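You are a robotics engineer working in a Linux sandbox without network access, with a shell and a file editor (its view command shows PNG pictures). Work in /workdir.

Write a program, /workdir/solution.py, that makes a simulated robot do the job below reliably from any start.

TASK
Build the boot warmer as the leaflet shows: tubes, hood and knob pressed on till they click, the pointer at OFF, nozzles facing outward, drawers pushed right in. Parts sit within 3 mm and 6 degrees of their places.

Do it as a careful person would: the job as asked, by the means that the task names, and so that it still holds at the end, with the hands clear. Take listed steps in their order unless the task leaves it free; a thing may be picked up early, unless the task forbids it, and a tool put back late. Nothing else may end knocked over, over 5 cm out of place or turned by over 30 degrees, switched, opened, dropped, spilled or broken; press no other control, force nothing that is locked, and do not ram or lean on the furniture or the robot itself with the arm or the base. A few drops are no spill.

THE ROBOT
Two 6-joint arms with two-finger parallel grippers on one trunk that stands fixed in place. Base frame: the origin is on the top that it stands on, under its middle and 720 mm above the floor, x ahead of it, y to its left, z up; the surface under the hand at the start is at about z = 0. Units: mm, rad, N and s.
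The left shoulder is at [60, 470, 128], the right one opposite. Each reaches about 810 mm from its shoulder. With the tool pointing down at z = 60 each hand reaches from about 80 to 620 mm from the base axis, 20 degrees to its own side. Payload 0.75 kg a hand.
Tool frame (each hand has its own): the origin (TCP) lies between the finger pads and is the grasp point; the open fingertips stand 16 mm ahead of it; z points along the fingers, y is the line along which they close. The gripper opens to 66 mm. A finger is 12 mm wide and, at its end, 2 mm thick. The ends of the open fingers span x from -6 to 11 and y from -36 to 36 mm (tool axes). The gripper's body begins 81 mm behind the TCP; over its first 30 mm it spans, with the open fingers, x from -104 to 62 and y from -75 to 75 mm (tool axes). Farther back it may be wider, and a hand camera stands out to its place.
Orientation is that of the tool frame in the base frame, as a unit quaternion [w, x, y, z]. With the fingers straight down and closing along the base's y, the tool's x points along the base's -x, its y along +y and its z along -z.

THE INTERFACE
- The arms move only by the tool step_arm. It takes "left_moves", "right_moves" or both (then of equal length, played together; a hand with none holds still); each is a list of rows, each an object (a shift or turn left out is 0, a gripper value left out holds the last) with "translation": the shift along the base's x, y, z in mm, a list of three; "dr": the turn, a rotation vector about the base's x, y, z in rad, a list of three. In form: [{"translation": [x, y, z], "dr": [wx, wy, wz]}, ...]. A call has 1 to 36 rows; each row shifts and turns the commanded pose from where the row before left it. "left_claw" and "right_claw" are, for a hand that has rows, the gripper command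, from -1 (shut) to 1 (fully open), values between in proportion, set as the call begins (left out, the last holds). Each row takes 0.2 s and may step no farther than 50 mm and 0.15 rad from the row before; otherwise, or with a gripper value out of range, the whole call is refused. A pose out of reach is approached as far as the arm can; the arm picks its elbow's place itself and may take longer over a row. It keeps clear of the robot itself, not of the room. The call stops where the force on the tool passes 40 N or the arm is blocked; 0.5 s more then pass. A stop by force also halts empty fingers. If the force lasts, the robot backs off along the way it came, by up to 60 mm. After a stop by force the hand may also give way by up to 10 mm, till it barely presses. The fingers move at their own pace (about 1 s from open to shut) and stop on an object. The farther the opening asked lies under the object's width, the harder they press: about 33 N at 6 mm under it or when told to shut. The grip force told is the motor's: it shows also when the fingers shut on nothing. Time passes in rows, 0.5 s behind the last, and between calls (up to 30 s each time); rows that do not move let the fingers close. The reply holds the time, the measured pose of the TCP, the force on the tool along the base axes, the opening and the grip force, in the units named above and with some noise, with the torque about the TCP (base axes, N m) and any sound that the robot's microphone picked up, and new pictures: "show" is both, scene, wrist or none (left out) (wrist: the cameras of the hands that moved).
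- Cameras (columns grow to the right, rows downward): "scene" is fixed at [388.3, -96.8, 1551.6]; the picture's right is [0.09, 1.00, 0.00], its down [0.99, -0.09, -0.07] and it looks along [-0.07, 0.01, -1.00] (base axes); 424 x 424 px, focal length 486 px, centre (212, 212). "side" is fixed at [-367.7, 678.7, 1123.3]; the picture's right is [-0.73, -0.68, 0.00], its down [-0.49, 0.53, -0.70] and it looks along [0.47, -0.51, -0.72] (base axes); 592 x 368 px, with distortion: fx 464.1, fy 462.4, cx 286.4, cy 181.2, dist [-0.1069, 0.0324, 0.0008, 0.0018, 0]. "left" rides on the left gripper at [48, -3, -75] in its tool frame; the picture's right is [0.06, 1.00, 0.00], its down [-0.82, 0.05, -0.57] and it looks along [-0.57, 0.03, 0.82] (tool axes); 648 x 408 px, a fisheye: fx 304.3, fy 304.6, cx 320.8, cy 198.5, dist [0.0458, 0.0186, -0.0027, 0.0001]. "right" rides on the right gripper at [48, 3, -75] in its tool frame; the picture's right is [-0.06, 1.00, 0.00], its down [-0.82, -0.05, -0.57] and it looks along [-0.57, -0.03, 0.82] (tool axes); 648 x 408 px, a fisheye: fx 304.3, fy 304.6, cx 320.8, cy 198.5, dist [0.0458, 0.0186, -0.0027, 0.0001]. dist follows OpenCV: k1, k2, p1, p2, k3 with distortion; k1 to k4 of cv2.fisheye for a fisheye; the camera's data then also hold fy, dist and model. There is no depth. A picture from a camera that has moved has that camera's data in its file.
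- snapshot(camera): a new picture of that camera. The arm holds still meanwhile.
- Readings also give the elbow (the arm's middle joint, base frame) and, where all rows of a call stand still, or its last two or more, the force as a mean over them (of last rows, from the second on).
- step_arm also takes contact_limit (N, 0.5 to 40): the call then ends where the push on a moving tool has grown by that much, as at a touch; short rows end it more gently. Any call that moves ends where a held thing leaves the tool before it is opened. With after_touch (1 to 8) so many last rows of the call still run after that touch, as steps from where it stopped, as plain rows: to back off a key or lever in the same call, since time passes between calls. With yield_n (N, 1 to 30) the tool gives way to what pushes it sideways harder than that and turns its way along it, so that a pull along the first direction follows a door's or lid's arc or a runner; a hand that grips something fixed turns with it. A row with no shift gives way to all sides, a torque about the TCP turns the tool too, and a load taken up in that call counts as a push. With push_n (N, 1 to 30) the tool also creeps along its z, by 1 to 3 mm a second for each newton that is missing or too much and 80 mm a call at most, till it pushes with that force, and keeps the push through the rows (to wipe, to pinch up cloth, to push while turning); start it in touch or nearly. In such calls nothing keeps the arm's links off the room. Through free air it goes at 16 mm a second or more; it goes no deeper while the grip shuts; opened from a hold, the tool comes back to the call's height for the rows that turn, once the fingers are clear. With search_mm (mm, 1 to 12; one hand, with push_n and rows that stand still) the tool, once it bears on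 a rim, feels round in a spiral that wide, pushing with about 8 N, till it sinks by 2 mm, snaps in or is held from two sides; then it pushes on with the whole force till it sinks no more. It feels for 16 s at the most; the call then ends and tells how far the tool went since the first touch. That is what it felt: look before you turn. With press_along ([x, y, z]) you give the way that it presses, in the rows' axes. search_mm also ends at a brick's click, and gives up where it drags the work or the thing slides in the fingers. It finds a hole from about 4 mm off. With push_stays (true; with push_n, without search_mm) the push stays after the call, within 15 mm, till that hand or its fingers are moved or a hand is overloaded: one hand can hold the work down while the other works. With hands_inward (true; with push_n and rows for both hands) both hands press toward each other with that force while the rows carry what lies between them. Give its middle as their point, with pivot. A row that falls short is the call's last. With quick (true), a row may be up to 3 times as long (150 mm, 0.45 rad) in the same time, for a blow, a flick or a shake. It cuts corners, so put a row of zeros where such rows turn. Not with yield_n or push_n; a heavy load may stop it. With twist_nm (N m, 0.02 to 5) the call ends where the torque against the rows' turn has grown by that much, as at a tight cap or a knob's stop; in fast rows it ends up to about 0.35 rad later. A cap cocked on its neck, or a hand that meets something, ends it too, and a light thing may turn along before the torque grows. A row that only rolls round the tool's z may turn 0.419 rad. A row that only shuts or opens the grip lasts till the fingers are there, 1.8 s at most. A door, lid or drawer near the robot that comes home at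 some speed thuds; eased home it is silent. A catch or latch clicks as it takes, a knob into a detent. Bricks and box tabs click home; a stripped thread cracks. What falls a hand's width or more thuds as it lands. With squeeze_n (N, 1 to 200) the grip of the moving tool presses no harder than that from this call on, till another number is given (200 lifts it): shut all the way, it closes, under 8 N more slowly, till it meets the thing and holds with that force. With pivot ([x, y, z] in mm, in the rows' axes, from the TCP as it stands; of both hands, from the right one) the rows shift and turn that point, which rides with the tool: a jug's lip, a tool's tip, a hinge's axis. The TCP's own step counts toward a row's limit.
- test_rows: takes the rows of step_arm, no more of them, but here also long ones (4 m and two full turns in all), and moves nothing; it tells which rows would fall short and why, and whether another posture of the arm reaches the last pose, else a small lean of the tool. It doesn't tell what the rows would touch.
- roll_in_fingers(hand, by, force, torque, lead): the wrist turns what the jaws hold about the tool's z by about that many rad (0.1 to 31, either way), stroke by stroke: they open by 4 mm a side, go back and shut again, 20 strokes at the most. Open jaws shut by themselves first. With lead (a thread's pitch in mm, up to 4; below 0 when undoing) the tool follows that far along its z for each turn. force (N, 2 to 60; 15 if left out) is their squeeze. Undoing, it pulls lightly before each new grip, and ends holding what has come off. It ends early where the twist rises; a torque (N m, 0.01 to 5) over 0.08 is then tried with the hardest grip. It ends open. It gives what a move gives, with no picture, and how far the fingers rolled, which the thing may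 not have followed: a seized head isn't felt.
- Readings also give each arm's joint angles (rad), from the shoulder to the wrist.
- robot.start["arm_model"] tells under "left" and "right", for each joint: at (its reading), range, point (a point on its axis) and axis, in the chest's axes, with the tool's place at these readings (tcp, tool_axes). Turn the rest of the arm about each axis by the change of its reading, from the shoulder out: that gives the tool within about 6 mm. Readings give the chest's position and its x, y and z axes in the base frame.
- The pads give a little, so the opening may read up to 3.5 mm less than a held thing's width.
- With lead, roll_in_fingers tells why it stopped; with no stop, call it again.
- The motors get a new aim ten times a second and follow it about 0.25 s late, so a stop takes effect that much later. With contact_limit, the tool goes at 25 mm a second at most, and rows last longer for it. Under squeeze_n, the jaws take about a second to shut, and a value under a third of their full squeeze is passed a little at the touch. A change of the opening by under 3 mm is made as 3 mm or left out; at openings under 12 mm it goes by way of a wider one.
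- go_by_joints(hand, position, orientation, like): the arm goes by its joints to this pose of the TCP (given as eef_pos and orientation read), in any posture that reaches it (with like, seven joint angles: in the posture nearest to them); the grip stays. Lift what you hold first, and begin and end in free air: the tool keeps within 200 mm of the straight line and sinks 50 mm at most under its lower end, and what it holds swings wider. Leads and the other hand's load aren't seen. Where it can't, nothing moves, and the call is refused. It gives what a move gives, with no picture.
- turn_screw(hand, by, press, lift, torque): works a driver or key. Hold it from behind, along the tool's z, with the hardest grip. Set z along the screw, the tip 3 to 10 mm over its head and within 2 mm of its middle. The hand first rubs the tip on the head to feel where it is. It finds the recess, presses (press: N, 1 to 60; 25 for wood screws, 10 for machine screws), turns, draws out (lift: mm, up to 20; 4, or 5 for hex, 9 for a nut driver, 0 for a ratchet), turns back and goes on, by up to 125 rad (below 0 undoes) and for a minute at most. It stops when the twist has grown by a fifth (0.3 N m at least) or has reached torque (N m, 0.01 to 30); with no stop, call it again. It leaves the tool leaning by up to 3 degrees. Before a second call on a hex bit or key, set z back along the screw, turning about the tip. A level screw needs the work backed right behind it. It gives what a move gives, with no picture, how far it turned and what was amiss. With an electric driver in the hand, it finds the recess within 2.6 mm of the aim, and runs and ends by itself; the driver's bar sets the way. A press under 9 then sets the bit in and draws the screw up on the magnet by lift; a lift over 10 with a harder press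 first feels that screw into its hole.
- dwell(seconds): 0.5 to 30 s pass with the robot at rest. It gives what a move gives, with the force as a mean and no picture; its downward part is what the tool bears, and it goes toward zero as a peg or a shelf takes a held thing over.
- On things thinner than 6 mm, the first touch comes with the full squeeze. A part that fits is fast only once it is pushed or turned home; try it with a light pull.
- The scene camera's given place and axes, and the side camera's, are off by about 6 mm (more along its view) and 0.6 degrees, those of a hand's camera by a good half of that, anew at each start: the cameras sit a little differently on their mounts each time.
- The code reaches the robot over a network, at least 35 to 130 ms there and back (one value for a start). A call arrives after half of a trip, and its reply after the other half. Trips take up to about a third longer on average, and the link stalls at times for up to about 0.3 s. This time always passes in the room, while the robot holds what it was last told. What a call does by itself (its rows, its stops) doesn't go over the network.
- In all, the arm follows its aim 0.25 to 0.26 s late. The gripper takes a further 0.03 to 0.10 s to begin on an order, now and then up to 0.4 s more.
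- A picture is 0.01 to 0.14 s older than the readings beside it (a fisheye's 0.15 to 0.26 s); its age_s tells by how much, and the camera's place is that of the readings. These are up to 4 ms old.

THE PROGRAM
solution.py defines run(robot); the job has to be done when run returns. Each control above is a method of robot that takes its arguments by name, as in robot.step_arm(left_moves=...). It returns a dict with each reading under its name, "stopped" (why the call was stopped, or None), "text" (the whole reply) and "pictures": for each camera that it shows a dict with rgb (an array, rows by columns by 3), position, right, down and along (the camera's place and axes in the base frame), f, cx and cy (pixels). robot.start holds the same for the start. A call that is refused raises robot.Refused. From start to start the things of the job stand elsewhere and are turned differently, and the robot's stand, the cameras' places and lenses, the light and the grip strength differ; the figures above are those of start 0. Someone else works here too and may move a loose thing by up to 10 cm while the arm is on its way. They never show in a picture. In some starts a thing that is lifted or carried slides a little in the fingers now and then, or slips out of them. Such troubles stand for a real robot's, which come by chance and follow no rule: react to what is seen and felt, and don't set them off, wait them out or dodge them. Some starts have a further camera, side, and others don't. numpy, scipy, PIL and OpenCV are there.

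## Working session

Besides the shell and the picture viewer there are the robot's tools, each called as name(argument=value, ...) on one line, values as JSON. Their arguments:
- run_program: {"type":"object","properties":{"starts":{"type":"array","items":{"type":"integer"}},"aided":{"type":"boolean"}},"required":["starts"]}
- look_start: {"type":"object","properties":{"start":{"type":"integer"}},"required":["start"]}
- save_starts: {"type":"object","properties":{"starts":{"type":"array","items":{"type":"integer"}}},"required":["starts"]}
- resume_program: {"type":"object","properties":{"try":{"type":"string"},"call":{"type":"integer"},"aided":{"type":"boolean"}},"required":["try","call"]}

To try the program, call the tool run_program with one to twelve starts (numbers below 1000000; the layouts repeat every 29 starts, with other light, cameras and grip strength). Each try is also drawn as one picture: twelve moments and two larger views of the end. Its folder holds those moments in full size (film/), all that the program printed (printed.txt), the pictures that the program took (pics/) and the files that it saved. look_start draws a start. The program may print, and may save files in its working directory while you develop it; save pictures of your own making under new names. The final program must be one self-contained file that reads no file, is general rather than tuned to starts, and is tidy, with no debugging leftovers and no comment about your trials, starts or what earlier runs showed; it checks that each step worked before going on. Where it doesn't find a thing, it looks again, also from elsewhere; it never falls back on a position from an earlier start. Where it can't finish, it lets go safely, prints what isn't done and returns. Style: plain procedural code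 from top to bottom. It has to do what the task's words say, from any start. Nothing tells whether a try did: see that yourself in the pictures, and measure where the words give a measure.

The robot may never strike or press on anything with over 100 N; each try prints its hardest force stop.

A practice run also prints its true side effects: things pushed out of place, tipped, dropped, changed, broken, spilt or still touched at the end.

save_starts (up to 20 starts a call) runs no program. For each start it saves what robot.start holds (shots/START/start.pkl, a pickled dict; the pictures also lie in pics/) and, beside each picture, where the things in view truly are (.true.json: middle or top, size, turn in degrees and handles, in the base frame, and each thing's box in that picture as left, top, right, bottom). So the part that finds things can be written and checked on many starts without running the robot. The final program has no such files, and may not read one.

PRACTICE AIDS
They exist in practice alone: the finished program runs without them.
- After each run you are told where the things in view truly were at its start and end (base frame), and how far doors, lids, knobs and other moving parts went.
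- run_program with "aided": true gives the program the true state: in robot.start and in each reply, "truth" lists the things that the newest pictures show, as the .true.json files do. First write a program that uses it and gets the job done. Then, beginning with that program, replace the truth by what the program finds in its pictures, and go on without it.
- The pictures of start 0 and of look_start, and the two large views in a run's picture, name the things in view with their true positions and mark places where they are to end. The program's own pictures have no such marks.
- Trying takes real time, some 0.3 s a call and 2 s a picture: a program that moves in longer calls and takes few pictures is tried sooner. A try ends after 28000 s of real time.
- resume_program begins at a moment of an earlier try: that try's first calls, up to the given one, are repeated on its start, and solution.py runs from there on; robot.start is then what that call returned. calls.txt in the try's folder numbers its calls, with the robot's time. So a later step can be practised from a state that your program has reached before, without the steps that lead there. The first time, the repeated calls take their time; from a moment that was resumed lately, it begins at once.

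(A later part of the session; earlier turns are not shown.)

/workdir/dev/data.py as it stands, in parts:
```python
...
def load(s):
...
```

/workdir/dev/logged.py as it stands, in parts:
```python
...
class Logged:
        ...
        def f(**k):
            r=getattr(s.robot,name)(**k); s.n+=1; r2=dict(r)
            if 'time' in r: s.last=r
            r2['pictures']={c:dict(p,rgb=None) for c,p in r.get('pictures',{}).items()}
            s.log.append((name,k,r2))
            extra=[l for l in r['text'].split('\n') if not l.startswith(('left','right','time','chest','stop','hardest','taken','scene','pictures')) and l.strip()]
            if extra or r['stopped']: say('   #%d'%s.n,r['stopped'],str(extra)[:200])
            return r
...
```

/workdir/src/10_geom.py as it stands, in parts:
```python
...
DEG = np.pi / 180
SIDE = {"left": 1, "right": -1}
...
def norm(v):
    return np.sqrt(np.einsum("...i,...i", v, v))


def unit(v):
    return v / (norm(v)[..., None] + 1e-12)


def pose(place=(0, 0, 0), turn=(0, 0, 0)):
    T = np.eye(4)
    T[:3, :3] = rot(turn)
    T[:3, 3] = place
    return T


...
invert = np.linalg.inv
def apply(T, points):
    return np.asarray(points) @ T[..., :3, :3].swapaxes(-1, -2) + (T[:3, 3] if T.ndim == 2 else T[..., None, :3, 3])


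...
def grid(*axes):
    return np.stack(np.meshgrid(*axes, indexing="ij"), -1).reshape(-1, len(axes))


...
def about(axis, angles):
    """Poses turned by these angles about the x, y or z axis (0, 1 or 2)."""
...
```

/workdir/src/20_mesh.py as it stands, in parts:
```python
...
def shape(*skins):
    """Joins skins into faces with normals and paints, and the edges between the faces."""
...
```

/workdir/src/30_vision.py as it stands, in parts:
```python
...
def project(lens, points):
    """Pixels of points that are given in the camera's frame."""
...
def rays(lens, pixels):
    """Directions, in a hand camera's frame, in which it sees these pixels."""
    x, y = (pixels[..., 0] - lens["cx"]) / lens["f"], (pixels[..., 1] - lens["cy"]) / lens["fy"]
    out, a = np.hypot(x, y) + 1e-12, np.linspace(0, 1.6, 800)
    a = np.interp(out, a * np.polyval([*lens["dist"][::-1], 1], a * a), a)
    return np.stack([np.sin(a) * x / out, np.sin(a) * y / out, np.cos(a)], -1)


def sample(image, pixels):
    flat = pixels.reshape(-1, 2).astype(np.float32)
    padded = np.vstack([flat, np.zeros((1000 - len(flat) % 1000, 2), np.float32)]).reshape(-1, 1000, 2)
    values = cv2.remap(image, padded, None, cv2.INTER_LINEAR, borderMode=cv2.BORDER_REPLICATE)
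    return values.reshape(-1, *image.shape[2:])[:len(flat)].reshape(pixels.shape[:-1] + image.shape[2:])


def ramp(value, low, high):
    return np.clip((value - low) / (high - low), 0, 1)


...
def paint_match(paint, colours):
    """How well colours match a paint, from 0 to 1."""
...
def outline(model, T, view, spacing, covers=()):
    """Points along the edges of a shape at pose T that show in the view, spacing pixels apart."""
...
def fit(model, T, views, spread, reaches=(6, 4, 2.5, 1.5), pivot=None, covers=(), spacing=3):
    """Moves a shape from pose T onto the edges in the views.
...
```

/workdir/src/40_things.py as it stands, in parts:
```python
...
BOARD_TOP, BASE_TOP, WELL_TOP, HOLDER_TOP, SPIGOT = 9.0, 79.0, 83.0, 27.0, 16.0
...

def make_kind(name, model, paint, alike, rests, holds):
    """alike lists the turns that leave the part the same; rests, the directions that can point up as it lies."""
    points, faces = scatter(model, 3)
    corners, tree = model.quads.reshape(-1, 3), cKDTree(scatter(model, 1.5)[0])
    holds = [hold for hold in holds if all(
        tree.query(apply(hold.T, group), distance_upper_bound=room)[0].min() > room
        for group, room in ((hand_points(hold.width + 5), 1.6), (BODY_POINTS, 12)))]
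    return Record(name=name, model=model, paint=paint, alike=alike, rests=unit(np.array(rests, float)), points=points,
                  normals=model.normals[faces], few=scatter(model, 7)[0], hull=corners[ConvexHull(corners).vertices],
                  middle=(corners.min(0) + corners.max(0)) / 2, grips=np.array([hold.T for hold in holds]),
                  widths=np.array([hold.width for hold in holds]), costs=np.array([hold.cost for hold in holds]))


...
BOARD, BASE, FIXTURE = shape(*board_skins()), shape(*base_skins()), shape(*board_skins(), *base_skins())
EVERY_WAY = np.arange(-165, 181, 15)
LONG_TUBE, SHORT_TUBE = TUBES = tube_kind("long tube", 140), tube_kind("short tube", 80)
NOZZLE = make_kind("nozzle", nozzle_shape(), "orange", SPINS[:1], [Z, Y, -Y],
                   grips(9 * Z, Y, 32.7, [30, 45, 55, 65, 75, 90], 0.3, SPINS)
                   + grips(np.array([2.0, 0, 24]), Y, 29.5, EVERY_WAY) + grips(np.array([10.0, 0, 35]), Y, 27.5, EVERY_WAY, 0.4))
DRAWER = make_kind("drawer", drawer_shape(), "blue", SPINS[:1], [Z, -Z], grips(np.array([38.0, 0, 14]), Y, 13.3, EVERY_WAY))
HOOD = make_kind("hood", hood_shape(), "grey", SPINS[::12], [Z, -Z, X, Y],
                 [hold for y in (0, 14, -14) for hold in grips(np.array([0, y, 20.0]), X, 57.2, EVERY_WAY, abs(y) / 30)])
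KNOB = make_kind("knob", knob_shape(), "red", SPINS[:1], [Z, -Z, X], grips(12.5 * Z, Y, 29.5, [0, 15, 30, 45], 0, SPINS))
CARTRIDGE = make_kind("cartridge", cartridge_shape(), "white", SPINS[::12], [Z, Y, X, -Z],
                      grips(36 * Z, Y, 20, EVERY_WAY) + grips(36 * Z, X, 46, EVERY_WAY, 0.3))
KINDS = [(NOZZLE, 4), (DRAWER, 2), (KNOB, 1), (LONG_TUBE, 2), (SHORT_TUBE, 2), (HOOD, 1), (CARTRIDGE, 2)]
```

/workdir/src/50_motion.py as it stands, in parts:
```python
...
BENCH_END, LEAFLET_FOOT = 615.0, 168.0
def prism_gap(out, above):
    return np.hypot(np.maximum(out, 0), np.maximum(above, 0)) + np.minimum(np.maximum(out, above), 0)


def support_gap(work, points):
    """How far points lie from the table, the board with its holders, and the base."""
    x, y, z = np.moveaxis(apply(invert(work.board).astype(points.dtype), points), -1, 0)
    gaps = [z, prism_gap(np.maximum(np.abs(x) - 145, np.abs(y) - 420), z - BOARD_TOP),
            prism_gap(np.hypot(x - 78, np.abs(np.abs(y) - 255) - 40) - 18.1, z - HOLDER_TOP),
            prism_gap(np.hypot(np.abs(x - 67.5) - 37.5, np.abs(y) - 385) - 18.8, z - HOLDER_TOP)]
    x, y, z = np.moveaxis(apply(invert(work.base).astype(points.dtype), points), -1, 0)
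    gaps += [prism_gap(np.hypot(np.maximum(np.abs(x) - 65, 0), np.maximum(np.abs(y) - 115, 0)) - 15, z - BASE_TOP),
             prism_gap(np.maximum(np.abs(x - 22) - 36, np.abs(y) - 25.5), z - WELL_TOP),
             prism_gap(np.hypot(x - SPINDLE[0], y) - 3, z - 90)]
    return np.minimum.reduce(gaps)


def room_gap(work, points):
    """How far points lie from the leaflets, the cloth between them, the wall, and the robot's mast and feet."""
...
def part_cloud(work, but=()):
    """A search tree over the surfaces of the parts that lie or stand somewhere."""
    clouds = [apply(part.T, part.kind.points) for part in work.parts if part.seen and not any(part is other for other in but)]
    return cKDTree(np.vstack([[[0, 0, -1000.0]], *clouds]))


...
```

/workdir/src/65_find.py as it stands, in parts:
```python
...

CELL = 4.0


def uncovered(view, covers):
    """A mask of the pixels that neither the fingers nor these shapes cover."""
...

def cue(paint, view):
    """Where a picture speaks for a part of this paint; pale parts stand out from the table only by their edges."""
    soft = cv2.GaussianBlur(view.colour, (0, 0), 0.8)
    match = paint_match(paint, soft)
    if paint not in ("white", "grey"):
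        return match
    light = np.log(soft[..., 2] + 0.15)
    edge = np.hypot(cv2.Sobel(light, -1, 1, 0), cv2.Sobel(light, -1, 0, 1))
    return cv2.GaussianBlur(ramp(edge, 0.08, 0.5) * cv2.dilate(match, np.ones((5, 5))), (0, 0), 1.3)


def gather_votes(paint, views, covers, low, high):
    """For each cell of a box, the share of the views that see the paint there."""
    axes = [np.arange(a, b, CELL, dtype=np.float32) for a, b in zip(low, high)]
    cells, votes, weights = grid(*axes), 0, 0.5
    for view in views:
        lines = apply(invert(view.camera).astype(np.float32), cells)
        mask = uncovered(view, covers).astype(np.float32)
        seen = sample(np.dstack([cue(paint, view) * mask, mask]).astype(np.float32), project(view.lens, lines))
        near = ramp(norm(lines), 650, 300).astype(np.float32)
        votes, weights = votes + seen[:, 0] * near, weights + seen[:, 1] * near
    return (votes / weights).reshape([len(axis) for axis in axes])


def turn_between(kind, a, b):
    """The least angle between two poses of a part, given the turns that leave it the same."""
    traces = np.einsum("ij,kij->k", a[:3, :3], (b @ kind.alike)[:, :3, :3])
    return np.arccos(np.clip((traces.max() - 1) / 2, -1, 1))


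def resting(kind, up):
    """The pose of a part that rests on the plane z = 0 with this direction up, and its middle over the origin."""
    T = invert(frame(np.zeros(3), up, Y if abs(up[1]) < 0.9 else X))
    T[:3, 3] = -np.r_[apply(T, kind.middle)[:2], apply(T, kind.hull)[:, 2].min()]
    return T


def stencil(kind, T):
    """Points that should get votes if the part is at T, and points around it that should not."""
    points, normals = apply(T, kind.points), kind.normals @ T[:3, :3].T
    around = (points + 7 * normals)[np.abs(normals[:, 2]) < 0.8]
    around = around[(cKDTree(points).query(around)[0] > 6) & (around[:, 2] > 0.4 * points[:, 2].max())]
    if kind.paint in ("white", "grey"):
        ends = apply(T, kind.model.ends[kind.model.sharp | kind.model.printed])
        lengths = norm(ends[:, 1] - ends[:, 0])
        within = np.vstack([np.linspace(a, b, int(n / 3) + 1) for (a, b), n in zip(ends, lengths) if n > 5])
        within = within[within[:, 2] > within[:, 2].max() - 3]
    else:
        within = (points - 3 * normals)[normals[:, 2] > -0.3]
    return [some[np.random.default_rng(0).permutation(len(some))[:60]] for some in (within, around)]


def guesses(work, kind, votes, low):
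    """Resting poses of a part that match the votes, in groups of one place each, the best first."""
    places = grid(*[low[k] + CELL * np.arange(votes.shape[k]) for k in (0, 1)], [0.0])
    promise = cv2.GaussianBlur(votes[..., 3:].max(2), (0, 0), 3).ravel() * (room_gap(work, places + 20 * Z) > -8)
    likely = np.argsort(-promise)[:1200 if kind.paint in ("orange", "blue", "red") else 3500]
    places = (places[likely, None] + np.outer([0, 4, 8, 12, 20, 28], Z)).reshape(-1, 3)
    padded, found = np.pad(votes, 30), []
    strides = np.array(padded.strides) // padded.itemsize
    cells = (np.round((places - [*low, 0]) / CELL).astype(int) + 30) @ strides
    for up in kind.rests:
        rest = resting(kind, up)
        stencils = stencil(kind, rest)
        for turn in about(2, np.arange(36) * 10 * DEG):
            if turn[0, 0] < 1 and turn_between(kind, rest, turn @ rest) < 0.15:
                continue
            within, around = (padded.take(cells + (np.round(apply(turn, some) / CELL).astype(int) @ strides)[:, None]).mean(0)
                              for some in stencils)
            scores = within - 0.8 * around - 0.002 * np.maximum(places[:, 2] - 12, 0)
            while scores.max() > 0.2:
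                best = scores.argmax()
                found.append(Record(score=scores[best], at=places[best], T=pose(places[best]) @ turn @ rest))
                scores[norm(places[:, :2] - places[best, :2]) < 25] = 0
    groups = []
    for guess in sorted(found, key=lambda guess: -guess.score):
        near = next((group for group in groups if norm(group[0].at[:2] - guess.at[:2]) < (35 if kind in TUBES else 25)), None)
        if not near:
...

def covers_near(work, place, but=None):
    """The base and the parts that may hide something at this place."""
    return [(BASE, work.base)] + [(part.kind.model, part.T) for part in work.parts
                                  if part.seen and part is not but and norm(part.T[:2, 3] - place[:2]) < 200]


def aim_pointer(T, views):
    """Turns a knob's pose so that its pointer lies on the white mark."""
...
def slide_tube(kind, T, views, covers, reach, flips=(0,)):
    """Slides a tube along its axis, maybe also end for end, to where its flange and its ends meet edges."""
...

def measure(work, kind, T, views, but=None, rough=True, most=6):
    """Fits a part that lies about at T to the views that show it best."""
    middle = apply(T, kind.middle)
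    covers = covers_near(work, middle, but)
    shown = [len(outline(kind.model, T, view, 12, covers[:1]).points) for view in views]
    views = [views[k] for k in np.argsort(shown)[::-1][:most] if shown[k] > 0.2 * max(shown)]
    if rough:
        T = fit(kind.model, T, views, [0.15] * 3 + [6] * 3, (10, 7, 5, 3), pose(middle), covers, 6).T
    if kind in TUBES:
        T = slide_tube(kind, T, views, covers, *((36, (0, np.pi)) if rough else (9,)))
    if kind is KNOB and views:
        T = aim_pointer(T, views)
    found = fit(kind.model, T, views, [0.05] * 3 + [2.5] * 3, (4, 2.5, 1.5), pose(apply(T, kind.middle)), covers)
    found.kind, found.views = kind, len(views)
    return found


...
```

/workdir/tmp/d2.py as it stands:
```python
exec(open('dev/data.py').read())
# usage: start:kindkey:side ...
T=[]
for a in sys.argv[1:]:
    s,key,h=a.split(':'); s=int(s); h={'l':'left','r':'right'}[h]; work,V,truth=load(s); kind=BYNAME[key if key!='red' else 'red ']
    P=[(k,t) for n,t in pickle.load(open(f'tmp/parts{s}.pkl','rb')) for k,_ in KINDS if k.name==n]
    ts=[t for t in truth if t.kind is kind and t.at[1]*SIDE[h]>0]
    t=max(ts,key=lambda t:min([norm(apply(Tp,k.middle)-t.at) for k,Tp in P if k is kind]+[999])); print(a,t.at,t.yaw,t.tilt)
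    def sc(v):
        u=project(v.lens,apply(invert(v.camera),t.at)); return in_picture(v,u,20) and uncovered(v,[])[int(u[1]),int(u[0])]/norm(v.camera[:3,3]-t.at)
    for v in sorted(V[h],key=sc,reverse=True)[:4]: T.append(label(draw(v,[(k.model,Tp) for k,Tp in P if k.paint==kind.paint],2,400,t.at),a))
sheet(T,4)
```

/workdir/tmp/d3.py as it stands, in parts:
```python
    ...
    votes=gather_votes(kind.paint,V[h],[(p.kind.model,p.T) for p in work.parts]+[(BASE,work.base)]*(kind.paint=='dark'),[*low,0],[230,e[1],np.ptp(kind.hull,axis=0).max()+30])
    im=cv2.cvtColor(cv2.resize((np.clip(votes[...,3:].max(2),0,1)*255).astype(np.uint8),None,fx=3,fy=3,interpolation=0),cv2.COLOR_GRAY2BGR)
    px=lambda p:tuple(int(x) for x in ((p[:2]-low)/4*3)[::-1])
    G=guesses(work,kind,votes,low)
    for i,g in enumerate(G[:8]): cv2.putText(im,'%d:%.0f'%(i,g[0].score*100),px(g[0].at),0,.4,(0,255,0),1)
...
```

View /workdir/tmp/a.png

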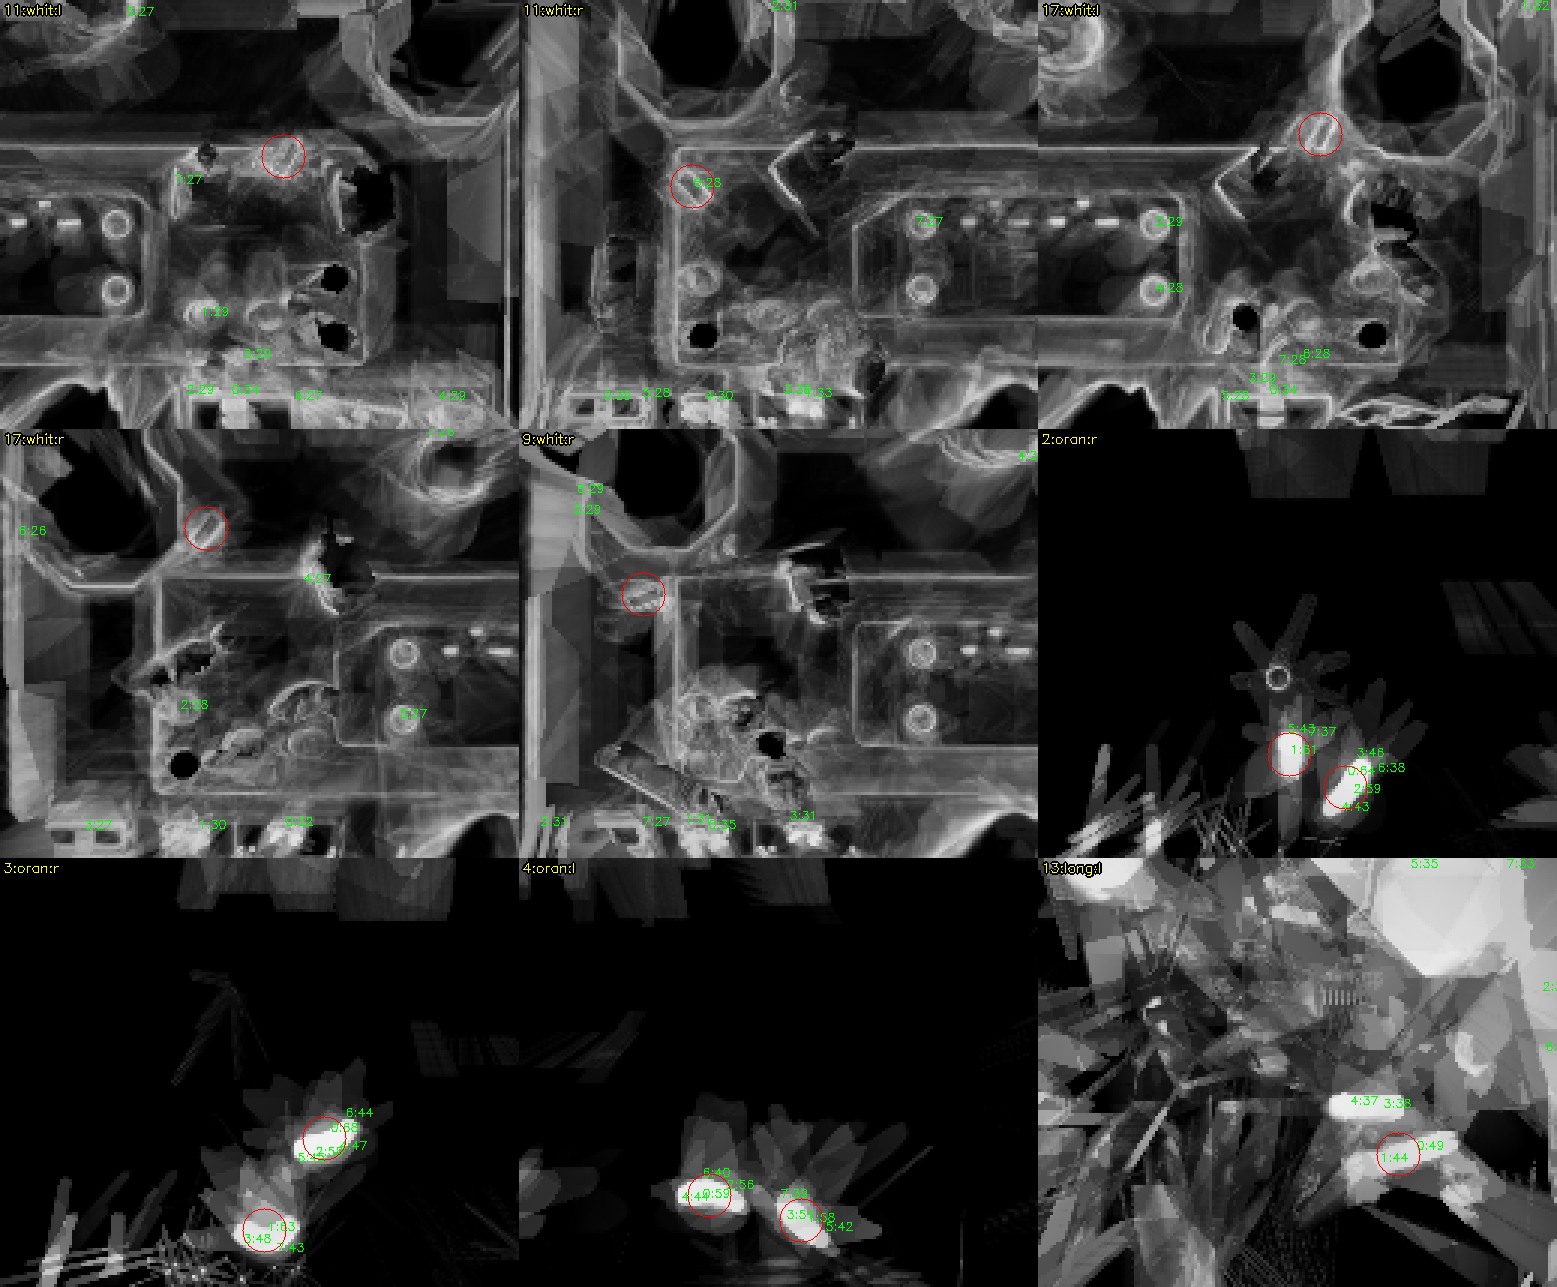

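```bash
cd /workdir; python3 - <<'E'
p='/workdir/src/65_find.py'; s=open(p).read()
a=s.index('def cue('); b=s.index('def turn_between')
s=s[:a]+'''def cue(paint, view):
    """Where a picture speaks for a part of this paint.

    Pale parts stand out from the table only by their edges; for them, the phase holds twice the heading of a level edge.
    """
    soft = cv2.GaussianBlur(view.colour, (0, 0), 0.8)
    match = paint_match(paint, soft)
    if paint not in PALE:
        return np.dstack([match, 0 * match])
    light = np.log(soft[..., 2] + 0.15)
    tangents = np.dstack([cv2.Sobel(light, -1, 0, 1), -cv2.Sobel(light, -1, 1, 0)])
    strength = ramp(norm(tangents), 0.08, 0.45) * cv2.dilate(match, np.ones((5, 5)))
    at, field = strength > 0, np.zeros(strength.shape, np.complex64)
    pixels = np.argwhere(at)[:, ::-1]
    planes = np.cross(rays(view.lens, pixels), rays(view.lens, pixels + unit(tangents[at]))) @ view.camera[:3, :3].T
    field[at] = -strength[at] * np.exp(2j * np.arctan2(planes[:, 1], planes[:, 0]))
    return cv2.GaussianBlur(np.dstack([field.real, field.imag]), (0, 0), 1.5)


def gather_votes(paint, views, covers, low, high):
    """For each cell of a box, the mean cue of the views that see it."""
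    axes = [np.arange(a, b, CELL, dtype=np.float32) for a, b in zip(low, high)]
    cells, total = grid(*axes), 0
    for view in views:
        lines = apply(invert(view.camera).astype(np.float32), cells)
        layers = (np.dstack([cue(paint, view), np.ones(view.colour.shape[:2])]) * uncovered(view, covers)[..., None]).astype(np.float32)
        total = total + sample(layers, project(view.lens, lines)) * ramp(norm(lines), 650, 300)[:, None]
    return ((total[:, 0] + 1j * total[:, 1]) / (total[:, 2] + 0.5)).astype(np.complex64).reshape([len(axis) for axis in axes])


'''+s[b:]
a=s.index('def stencil('); b=s.index('def covers_near')
s=s[:a]+'''def stencil(kind, T):
    """Points and weights that sum up the votes for a part at T: its top's edges, or its inside against its surroundings."""
    def some(values):
        return values[np.random.default_rng(0).permutation(len(values))[:60]]

    if kind.paint in PALE:
        ends = apply(T, kind.model.ends[kind.model.sharp | kind.model.printed])
        ends = ends[(ends[..., 2].min(1) > ends[..., 2].max() - 3) & (norm(ends[:, 1] - ends[:, 0]) > 10)]
        marks = some(np.array([[*point, np.arctan2(*(b - a)[1::-1])] for a, b in ends for point in np.linspace(a, b, int(norm(b - a) / 2))]))
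        return marks[:, :3], np.exp(-2j * marks[:, 3]) / len(marks)
    points, normals = apply(T, kind.points), kind.normals @ T[:3, :3].T
    within, around = some((points - 3 * normals)[normals[:, 2] > -0.3]), (points + 7 * normals)[np.abs(normals[:, 2]) < 0.8]
    around = some(around[(cKDTree(points).query(around)[0] > 6) & (around[:, 2] > 0.4 * points[:, 2].max())])
    return np.vstack([within, around]), np.r_[np.full(len(within), 1 / len(within)), np.full(len(around), -0.8 / len(around))]


def has_room(work, kind, T):
    """Whether a part at T lies on the bench and stays out of all else."""
    points = apply(T, kind.few)
    fixed = np.minimum(support_gap(work, points), np.minimum(room_gap(work, points) + 12, BENCH_END - points[:, 1]))
    return (fixed < -5).mean() < 0.12 and (part_cloud(work).query(points, distance_upper_bound=3)[0] < 3).mean() < 0.2


def guesses(work, kind, votes, low, count):
    """Resting poses of a part that match the votes, in up to count groups of one place each, the best first."""
    places = grid(*[low[k] + CELL * np.arange(votes.shape[k]) for k in (0, 1)], [20.0])
    free = (room_gap(work, places) > -8) & (support_gap(work, places + 15 * Z) > 0)
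    promise = cv2.GaussianBlur(np.abs(votes[..., 3:]).max(2), (0, 0), 3).ravel() * free
    likely = np.argsort(-promise)[:3500 if kind.paint in (*PALE, "dark") else 1000]
    places = (places[likely, None] * [1, 1, 0] + np.outer([0, 4, 8, 12, 20, 28], Z)).reshape(-1, 3)
    padded, found = np.pad(votes, 30), []
    strides = np.array(padded.strides) // padded.itemsize
    cells = (np.round((places - [*low, 0]) / CELL).astype(int) + 30) @ strides
    for up in kind.rests:
        rest = resting(kind, up)
        points, weights = stencil(kind, rest)
        for yaw in np.arange(0, 360, 10) * DEG:
            turned = about(2, yaw) @ rest
            if (yaw and turn_between(kind, rest, turned) < 0.15) or (yaw > 3.1 and len(kind.alike) == 2 and abs(up[2]) == 1):
                continue
            offsets = np.round(apply(about(2, yaw), points) / CELL).astype(int) @ strides
            phase = np.exp(-2j * yaw) if kind.paint in PALE else 1
            scores = ((weights * phase).astype(np.complex64) @ padded.take(cells + offsets[:, None])).real
            scores *= 1 - 0.008 * np.maximum(places[:, 2] - 12, 0)
            for _ in range(6):
                best = scores.argmax()
                found.append(Record(score=scores[best], at=places[best], T=pose(places[best]) @ turned))
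                scores[norm(places[:, :2] - places[best, :2]) < 25] = 0
    groups = []
    for guess in sorted(found, key=lambda guess: -guess.score):
        near = next((group for group in groups if norm(group[0].at[:2] - guess.at[:2]) < 35), None)
        if not near:
            if len(groups) < count and guess.score > (0.1 if kind.paint in PALE else 0.25) and has_room(work, kind, guess.T):
                groups.append([guess])
        elif len(near) < (2 if kind in TUBES else 5) and guess.score > 0.7 * near[0].score:
            if all(turn_between(kind, guess.T, other.T) > 0.7 for other in near):
                if kind not in TUBES or abs(guess.T[:3, 2] @ near[0].T[:3, 2]) < 0.8:
                    near.append(guess)
    return groups


'''+s[b:]
a=s.index('def measure(')
s=s[:a]+'''def fit_part(kind, T, views, covers, spread, reaches):
    """Fits a part to the views, also from the poses that are easily mistaken for the one found."""
    def from_pose(start):
        return fit(kind.model, start, views, spread, reaches, pose(apply(start, kind.middle)), covers)

    found = from_pose(T)
    found = max([found, *[from_pose(found.T @ slip) for slip in kind.slips]], key=lambda found: found.met)
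    found.kind, found.views = kind, len(views)
    return found


def measure(work, kind, T, views, but=None, rough=True, most=6):
    """Fits a part that lies about at T to the views that show it best."""
    middle = apply(T, kind.middle)
    covers = covers_near(work, middle, but)
    shown = [len(outline(kind.model, T, view, 12, covers[:1]).points) for view in views]
    views = [views[k] for k in np.argsort(shown)[::-1][:most] if shown[k] > 0.2 * max(shown)]
    if rough:
        T = fit(kind.model, T, views, [0.15] * 3 + [6] * 3, (10, 7, 5, 3), pose(middle), covers, 6).T
    if kind in TUBES:
        T = slide_tube(kind, T, views, covers, *((36, (0, np.pi)) if rough else (9,)))
    if kind is KNOB and views:
        T = aim_pointer(T, views)
    if most < 6:
        return fit(kind.model, T, views, [0.05] * 3 + [2.5] * 3, (2.5, 1.5), pose(apply(T, kind.middle)), covers, 5)
    return fit_part(kind, T, views, covers, [0.05] * 3 + [2.5] * 3, (4, 2.5, 1.5))


def spot_parts(work, kinds, views, low, high):
    """Adds the parts of these kinds that the views show within a rectangle of the bench, and are not known yet."""
    for paint in dict.fromkeys(kind.paint for kind in kinds):
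        alike = [kind for kind in kinds if kind.paint == paint]
        covers = [(part.kind.model, part.T) for part in work.parts] + [(BASE, work.base)] * (paint == "dark")
        votes, fits = gather_votes(paint, views, covers, [*low, 0], [*high, np.ptp(alike[0].hull, axis=0).max() + 30]), []
        for kind in alike:
            for group in guesses(work, kind, votes, low, 4):
                best = max((measure(work, kind, guess.T, views, most=4) for guess in group), key=lambda found: found.met)
                if best.met > 0.28:
                    fits.append(measure(work, kind, best.T, views, rough=best.met < 0.55))
                    fits[-1].score = group[0].score
        for found in sorted(fits, key=lambda found: (0.3 - found.met) * len(found.kind.points)):
            DEBUG.append((found.kind, found))
            if found.met > 0.36 and found.views > 1 and has_room(work, found.kind, found.T):
                work.parts.append(Record(kind=found.kind, T=found.T, met=found.met))
'''
s=s.replace("if part.seen and part is not but and","if part is not but and").replace("CELL = 4.0\n",'CELL, PALE = 4.0, ("white", "grey")\n')
open(p,'w').write(s)
p='/workdir/src/50_motion.py'; s=open(p).read()
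s=s.replace("if part.seen and not any(","if not any(")
open(p,'w').write(s)
p='/workdir/src/40_things.py'; s=open(p).read()
s=s.replace('''def make_kind(name, model, paint, alike, rests, holds):
    """alike lists the turns that leave the part the same; rests, the directions that can point up as it lies."""''','''def make_kind(name, model, paint, alike, rests, holds, slips=()):
    """Describes a kind of part.

    alike lists the turns that leave it the same, and slips the moves that leave it nearly so;
    rests are the directions that can point up as it lies, and holds the ways to grip it.
    """''').replace("alike=alike, rests","alike=alike, slips=slips, rests")
s=s.replace("[Z, Y, -Y],","[Z, Y, -Y, 0.5 * Z - 0.87 * X],").replace("27.5, EVERY_WAY, 0.4))","27.5, EVERY_WAY, 0.4),\n                   [pose(48 * X, turn * Y) @ pose(-48 * X) for turn in (0.15, -0.15)])")
s=s.replace("abs(y) / 30)])","abs(y) / 30)],\n                 [pose(7.87 * Y), pose(-7.87 * Y)])").replace("46, EVERY_WAY, 0.3))","46, EVERY_WAY, 0.3), [pose(44 * Z, np.pi * Y)])")
open(p,'w').write(s)
E
cat > tmp/d1.py <<'E'
exec(open('dev/data.py').read())
SH={'nozzle':'N','drawer':'D','knob':'K','long tube':'L','short tube':'S','hood':'H','cartridge':'C'}
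def err(kind,T,truth):
    c=apply(T,kind.middle); t=min([t for t in truth if t.kind is kind],key=lambda t:norm(t.at-c)); return norm(t.at-c),t
for s in map(int,sys.argv[1:]):
    work,V,truth=load(s); DEBUG=[]; t0=time.time()
    for h in SIDE:
        e=sorted([-60*SIDE[h],630*SIDE[h]]); spot_parts(work,[k for k,n in KINDS],V[h],[-340,e[0]],[230,e[1]])
    acc=[id(p.T) for p in work.parts]; E=[err(p.kind,p.T,truth)[0] for p in work.parts]
    good=[p.met for p,e in zip(work.parts,E) if e<2.5]
    print(s,'%.0fs'%(time.time()-t0),'good',len(good),'min %.2f'%min(good),' '.join('%s%.0f/%.0f:%.0f%s%s'%(SH[k.name],f.met*100,f.score*100,err(k,f.T,truth)[0],apply(f.T,k.middle).astype(int),'' if id(f.T) in acc else '-') for k,f in DEBUG if id(f.T) in acc and (f.met<.5 or err(k,f.T,truth)[0]>=2.5)),
      'MISS',[(SH[t.kind.name],t.at) for t in truth if not any(p.kind is t.kind and norm(apply(p.T,p.kind.middle)-t.at)<12 for p in work.parts)],flush=True)
    pickle.dump([(p.kind.name,p.T) for p in work.parts],open(f'tmp/parts{s}.pkl','wb'))
E
export OMP_NUM_THREADS=1 OPENBLAS_NUM_THREADS=1; python3 tmp/d1.py 0 1 2 3 4 5 6 8 9 > tmp/o1.txt & python3 tmp/d1.py 7 10 11 13 14 15 17 19 12 > tmp/o2.txt; wait; cat tmp/o1.txt tmp/o2.txt
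```

```text
0 38s good 12 min 0.45 L45/41:1[138 371  25] H36/24:329[174 225  19] C40/24:271[173 404  22] MISS [('N', array([ 94., 295.,  49.])), ('N', array([  93., -296.,   49.]))]
1 35s good 13 min 0.49 N49/60:1[108 276  23] MISS [('N', array([  94., -295.,   49.]))]
2 37s good 12 min 0.50  MISS [('N', array([ 94., 290.,  49.])), ('N', array([  94., -295.,   49.]))]
3 35s good 12 min 0.56  MISS [('N', array([ 94., 295.,  49.])), ('S', array([  30., -385.,   59.]))]
4 33s good 13 min 0.59 L37/46:171[  30 -385   89] MISS [('S', array([  30., -385.,   59.]))]
5 35s good 12 min 0.62  MISS [('N', array([ 94., 295.,  49.])), ('N', array([  94., -295.,   49.]))]
6 38s good 14 min 0.48 S48/43:1[  -5 -404   26] H52/23:922[ 189 -507   34] MISS []
8 38s good 13 min 0.60 H44/24:915[-266 -563   44] C41/24:328[-320 -612   35] MISS [('N', array([  94., -295.,   49.]))]
9 38s good 12 min 0.52 H45/20:876[ 185 -495   48] C51/22:186[-270 -569   42] MISS [('N', array([ 94., 295.,  49.])), ('N', array([  94., -295.,   49.]))]
7 35s good 11 min 0.51  MISS [('N', array([ 94., 214.,  49.])), ('N', array([  94., -295.,   49.])), ('S', array([ -25., -415.,   25.]))]
10 36s good 12 min 0.41 L39/48:4[  63 -404   21] S41/47:1[ -14 -429   23] MISS [('C', array([-171., -252.,   22.]))]
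11 38s good 13 min 0.60 C39/29:308[ 192 -518   42] MISS [('S', array([ 30., 385.,  59.]))]
13 35s good 13 min 0.60 L54/37:282[-157  605   35] MISS [('N', array([ 94., 215.,  49.]))]
14 31s good 13 min 0.56 C38/23:374[ 175 -577   40] MISS [('N', array([  94., -295.,   49.]))]
15 37s good 13 min 0.59 H39/25:867[ 189 -464   59] MISS [('N', array([ 94., 215.,  49.]))]
17 37s good 14 min 0.50 C40/20:319[156 292  16] C39/21:254[-208 -608   29] MISS []
19 39s good 12 min 0.61  MISS [('N', array([ 111., -150.,   30.])), ('N', array([  94., -295.,   49.]))]
12 37s good 13 min 0.55 H37/26:330[162 241  35] MISS [('N', array([  94., -215.,   49.]))]
```

```bash
cd /workdir; python3 - <<'E'
p='/workdir/src/50_motion.py'; s=open(p).read()
s=s.replace("prism_gap(np.hypot(x - 78, np.abs(np.abs(y) - 255) - 40) - 18.1, z - HOLDER_TOP)","prism_gap(np.abs(np.hypot(x - 78, np.abs(np.abs(y) - 255) - 40) - 15.6) - 2.5, z - HOLDER_TOP)")
s=s.replace("prism_gap(np.hypot(np.abs(x - 67.5) - 37.5, np.abs(y) - 385) - 18.8, z - HOLDER_TOP)","prism_gap(np.abs(np.hypot(np.abs(x - 67.5) - 37.5, np.abs(y) - 385) - 16.3) - 2.5, z - HOLDER_TOP)")
open(p,'w').write(s)
p='/workdir/src/65_find.py'; s=open(p).read()
a=s.index('def has_room('); b=s.index('def guesses')
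s=s[:a]+'''def could_lie(work, kind, T, slack):
    """Whether a part at T rests on something and stays out of all else, if T may be off by slack."""
    points = apply(T, kind.points)
    support, others = support_gap(work, points), part_cloud(work).query(points, distance_upper_bound=15)[0]
    fixed = np.minimum(support, np.minimum(room_gap(work, points) + 8, BENCH_END - points[:, 1]))
    return (fixed < -slack).mean() < 0.06 and (others < 2.5).mean() < 0.15 and min(support.min(), others.min()) < slack


'''+s[b:]
s=s.replace("has_room(work, kind, guess.T)","could_lie(work, kind, guess.T, 9)").replace("has_room(work, found.kind, found.T)","could_lie(work, found.kind, found.T, 4)")
open(p,'w').write(s)
p='/workdir/tmp/d3.py'; s=open(p).read()
s=s.replace("np.clip(votes[...,3:].max(2),0,1)","np.clip(abs(votes[...,3:]).max(2)*(1+(kind.paint in PALE)),0,1)").replace("votes,low)","votes,low,12)")
open(p,'w').write(s)
E
python3 tmp/d3.py 10:whit:r 19:oran:r 17:whit:r
```

```text
10:whit:r [-171. -252.   22.] 0 []
19:oran:r [ 111. -150.   30.] 115 [(1, 5, ['0.35', '0.25', '0.38', '0.23', '0.38'])]
19:oran:r [  94. -295.   49.] 0 [(0, 2, ['0.80', '0.36'])]
17:whit:r [-207. -355.   22.] 0 [(0, 3, ['0.76', '0.70', '0.54'])]
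```

```bash
cd /workdir; cp tmp/a.png tmp/b.png; python3 tmp/d2.py 10:whit:r 19:oran:r 10:long:r; python3 -c "
import cv2,numpy as np
a=cv2.imread('tmp/a.png');b=cv2.imread('tmp/b.png');cv2.imwrite('tmp/a.png',np.vstack([a,cv2.copyMakeBorder(b,0,0,0,1600-b.shape[1],0)]))"
```

```text
10:whit:r [-171. -252.   22.] 25.0 0
19:oran:r [  94. -295.   49.] 0.0 0
10:long:r [  63. -404.   26.] -163.0 92
```

View /workdir/tmp/a.png

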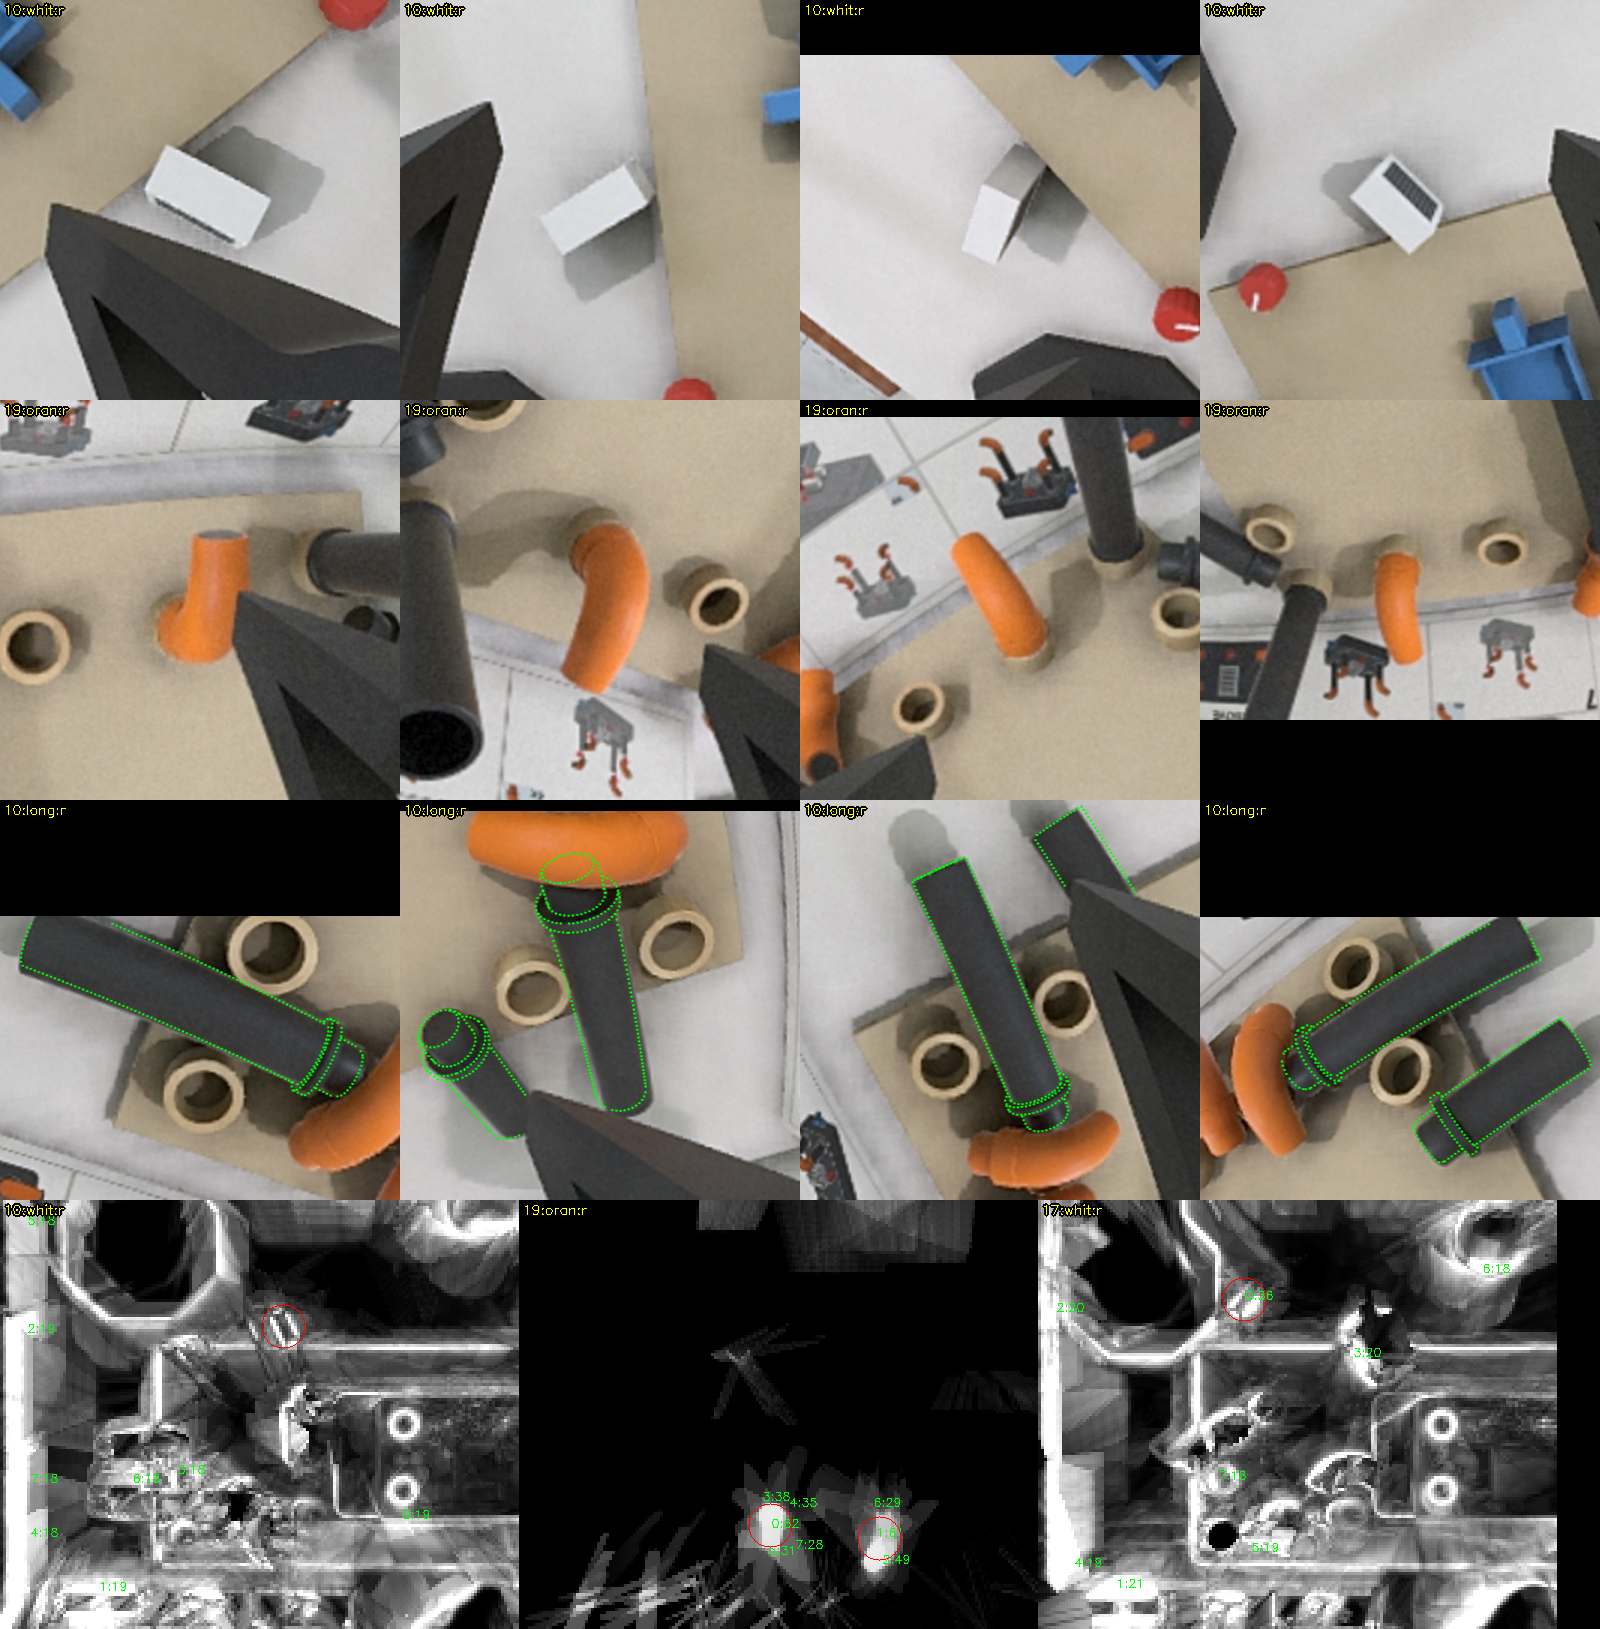

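```bash
cd /workdir; python3 - <<'E'
p='/workdir/src/65_find.py'; s=open(p).read()
s=s.replace('''    promise = cv2.GaussianBlur(np.abs(votes[..., 3:]).max(2), (0, 0), 3).ravel() * free
''','''    most = np.abs(votes[..., 3:]).max(2)
    promise = (cv2.GaussianBlur(most, (0, 0), 3) - 0.7 * cv2.GaussianBlur(most, (0, 0), 10)).ravel() * free
''')
open(p,'w').write(s)
p='/workdir/src/40_things.py'; s=open(p).read()
s=s.replace("0.5 * Z - 0.87 * X],","0.5 * Z - 0.87 * X, 0.9 * X - 0.42 * Z],")
open(p,'w').write(s)
E
export OMP_NUM_THREADS=1 OPENBLAS_NUM_THREADS=1; python3 tmp/d1.py 0 1 2 3 4 5 6 8 9 > tmp/o1.txt & python3 tmp/d1.py 7 10 11 13 14 15 17 19 12 > tmp/o2.txt; wait; cat tmp/o1.txt tmp/o2.txt
```

```text
0 50s good 14 min 0.61  MISS []
1 47s good 14 min 0.49 N49/60:1[108 276  23] MISS []
2 39s good 14 min 0.54  MISS []
3 38s good 14 min 0.56  MISS []
4 33s good 14 min 0.59  MISS []
5 37s good 14 min 0.62  MISS []
6 37s good 14 min 0.48 S48/43:1[  -5 -404   26] MISS []
8 39s good 14 min 0.60  MISS []
9 47s good 14 min 0.52  MISS []
7 43s good 13 min 0.51  MISS [('S', array([ -25., -415.,   25.]))]
10 48s good 13 min 0.41 L39/48:4[  63 -404   21] S41/47:1[ -14 -429   23] MISS []
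11 40s good 14 min 0.60  MISS []
13 38s good 14 min 0.60  MISS []
14 34s good 14 min 0.56 H48/21:980[-199 -572   24] C48/23:260[ 151 -320   36] MISS []
15 37s good 14 min 0.59  MISS []
17 37s good 14 min 0.50  MISS []
19 41s good 14 min 0.61  MISS []
12 47s good 14 min 0.65 H37/26:330[162 241  35] MISS []
```

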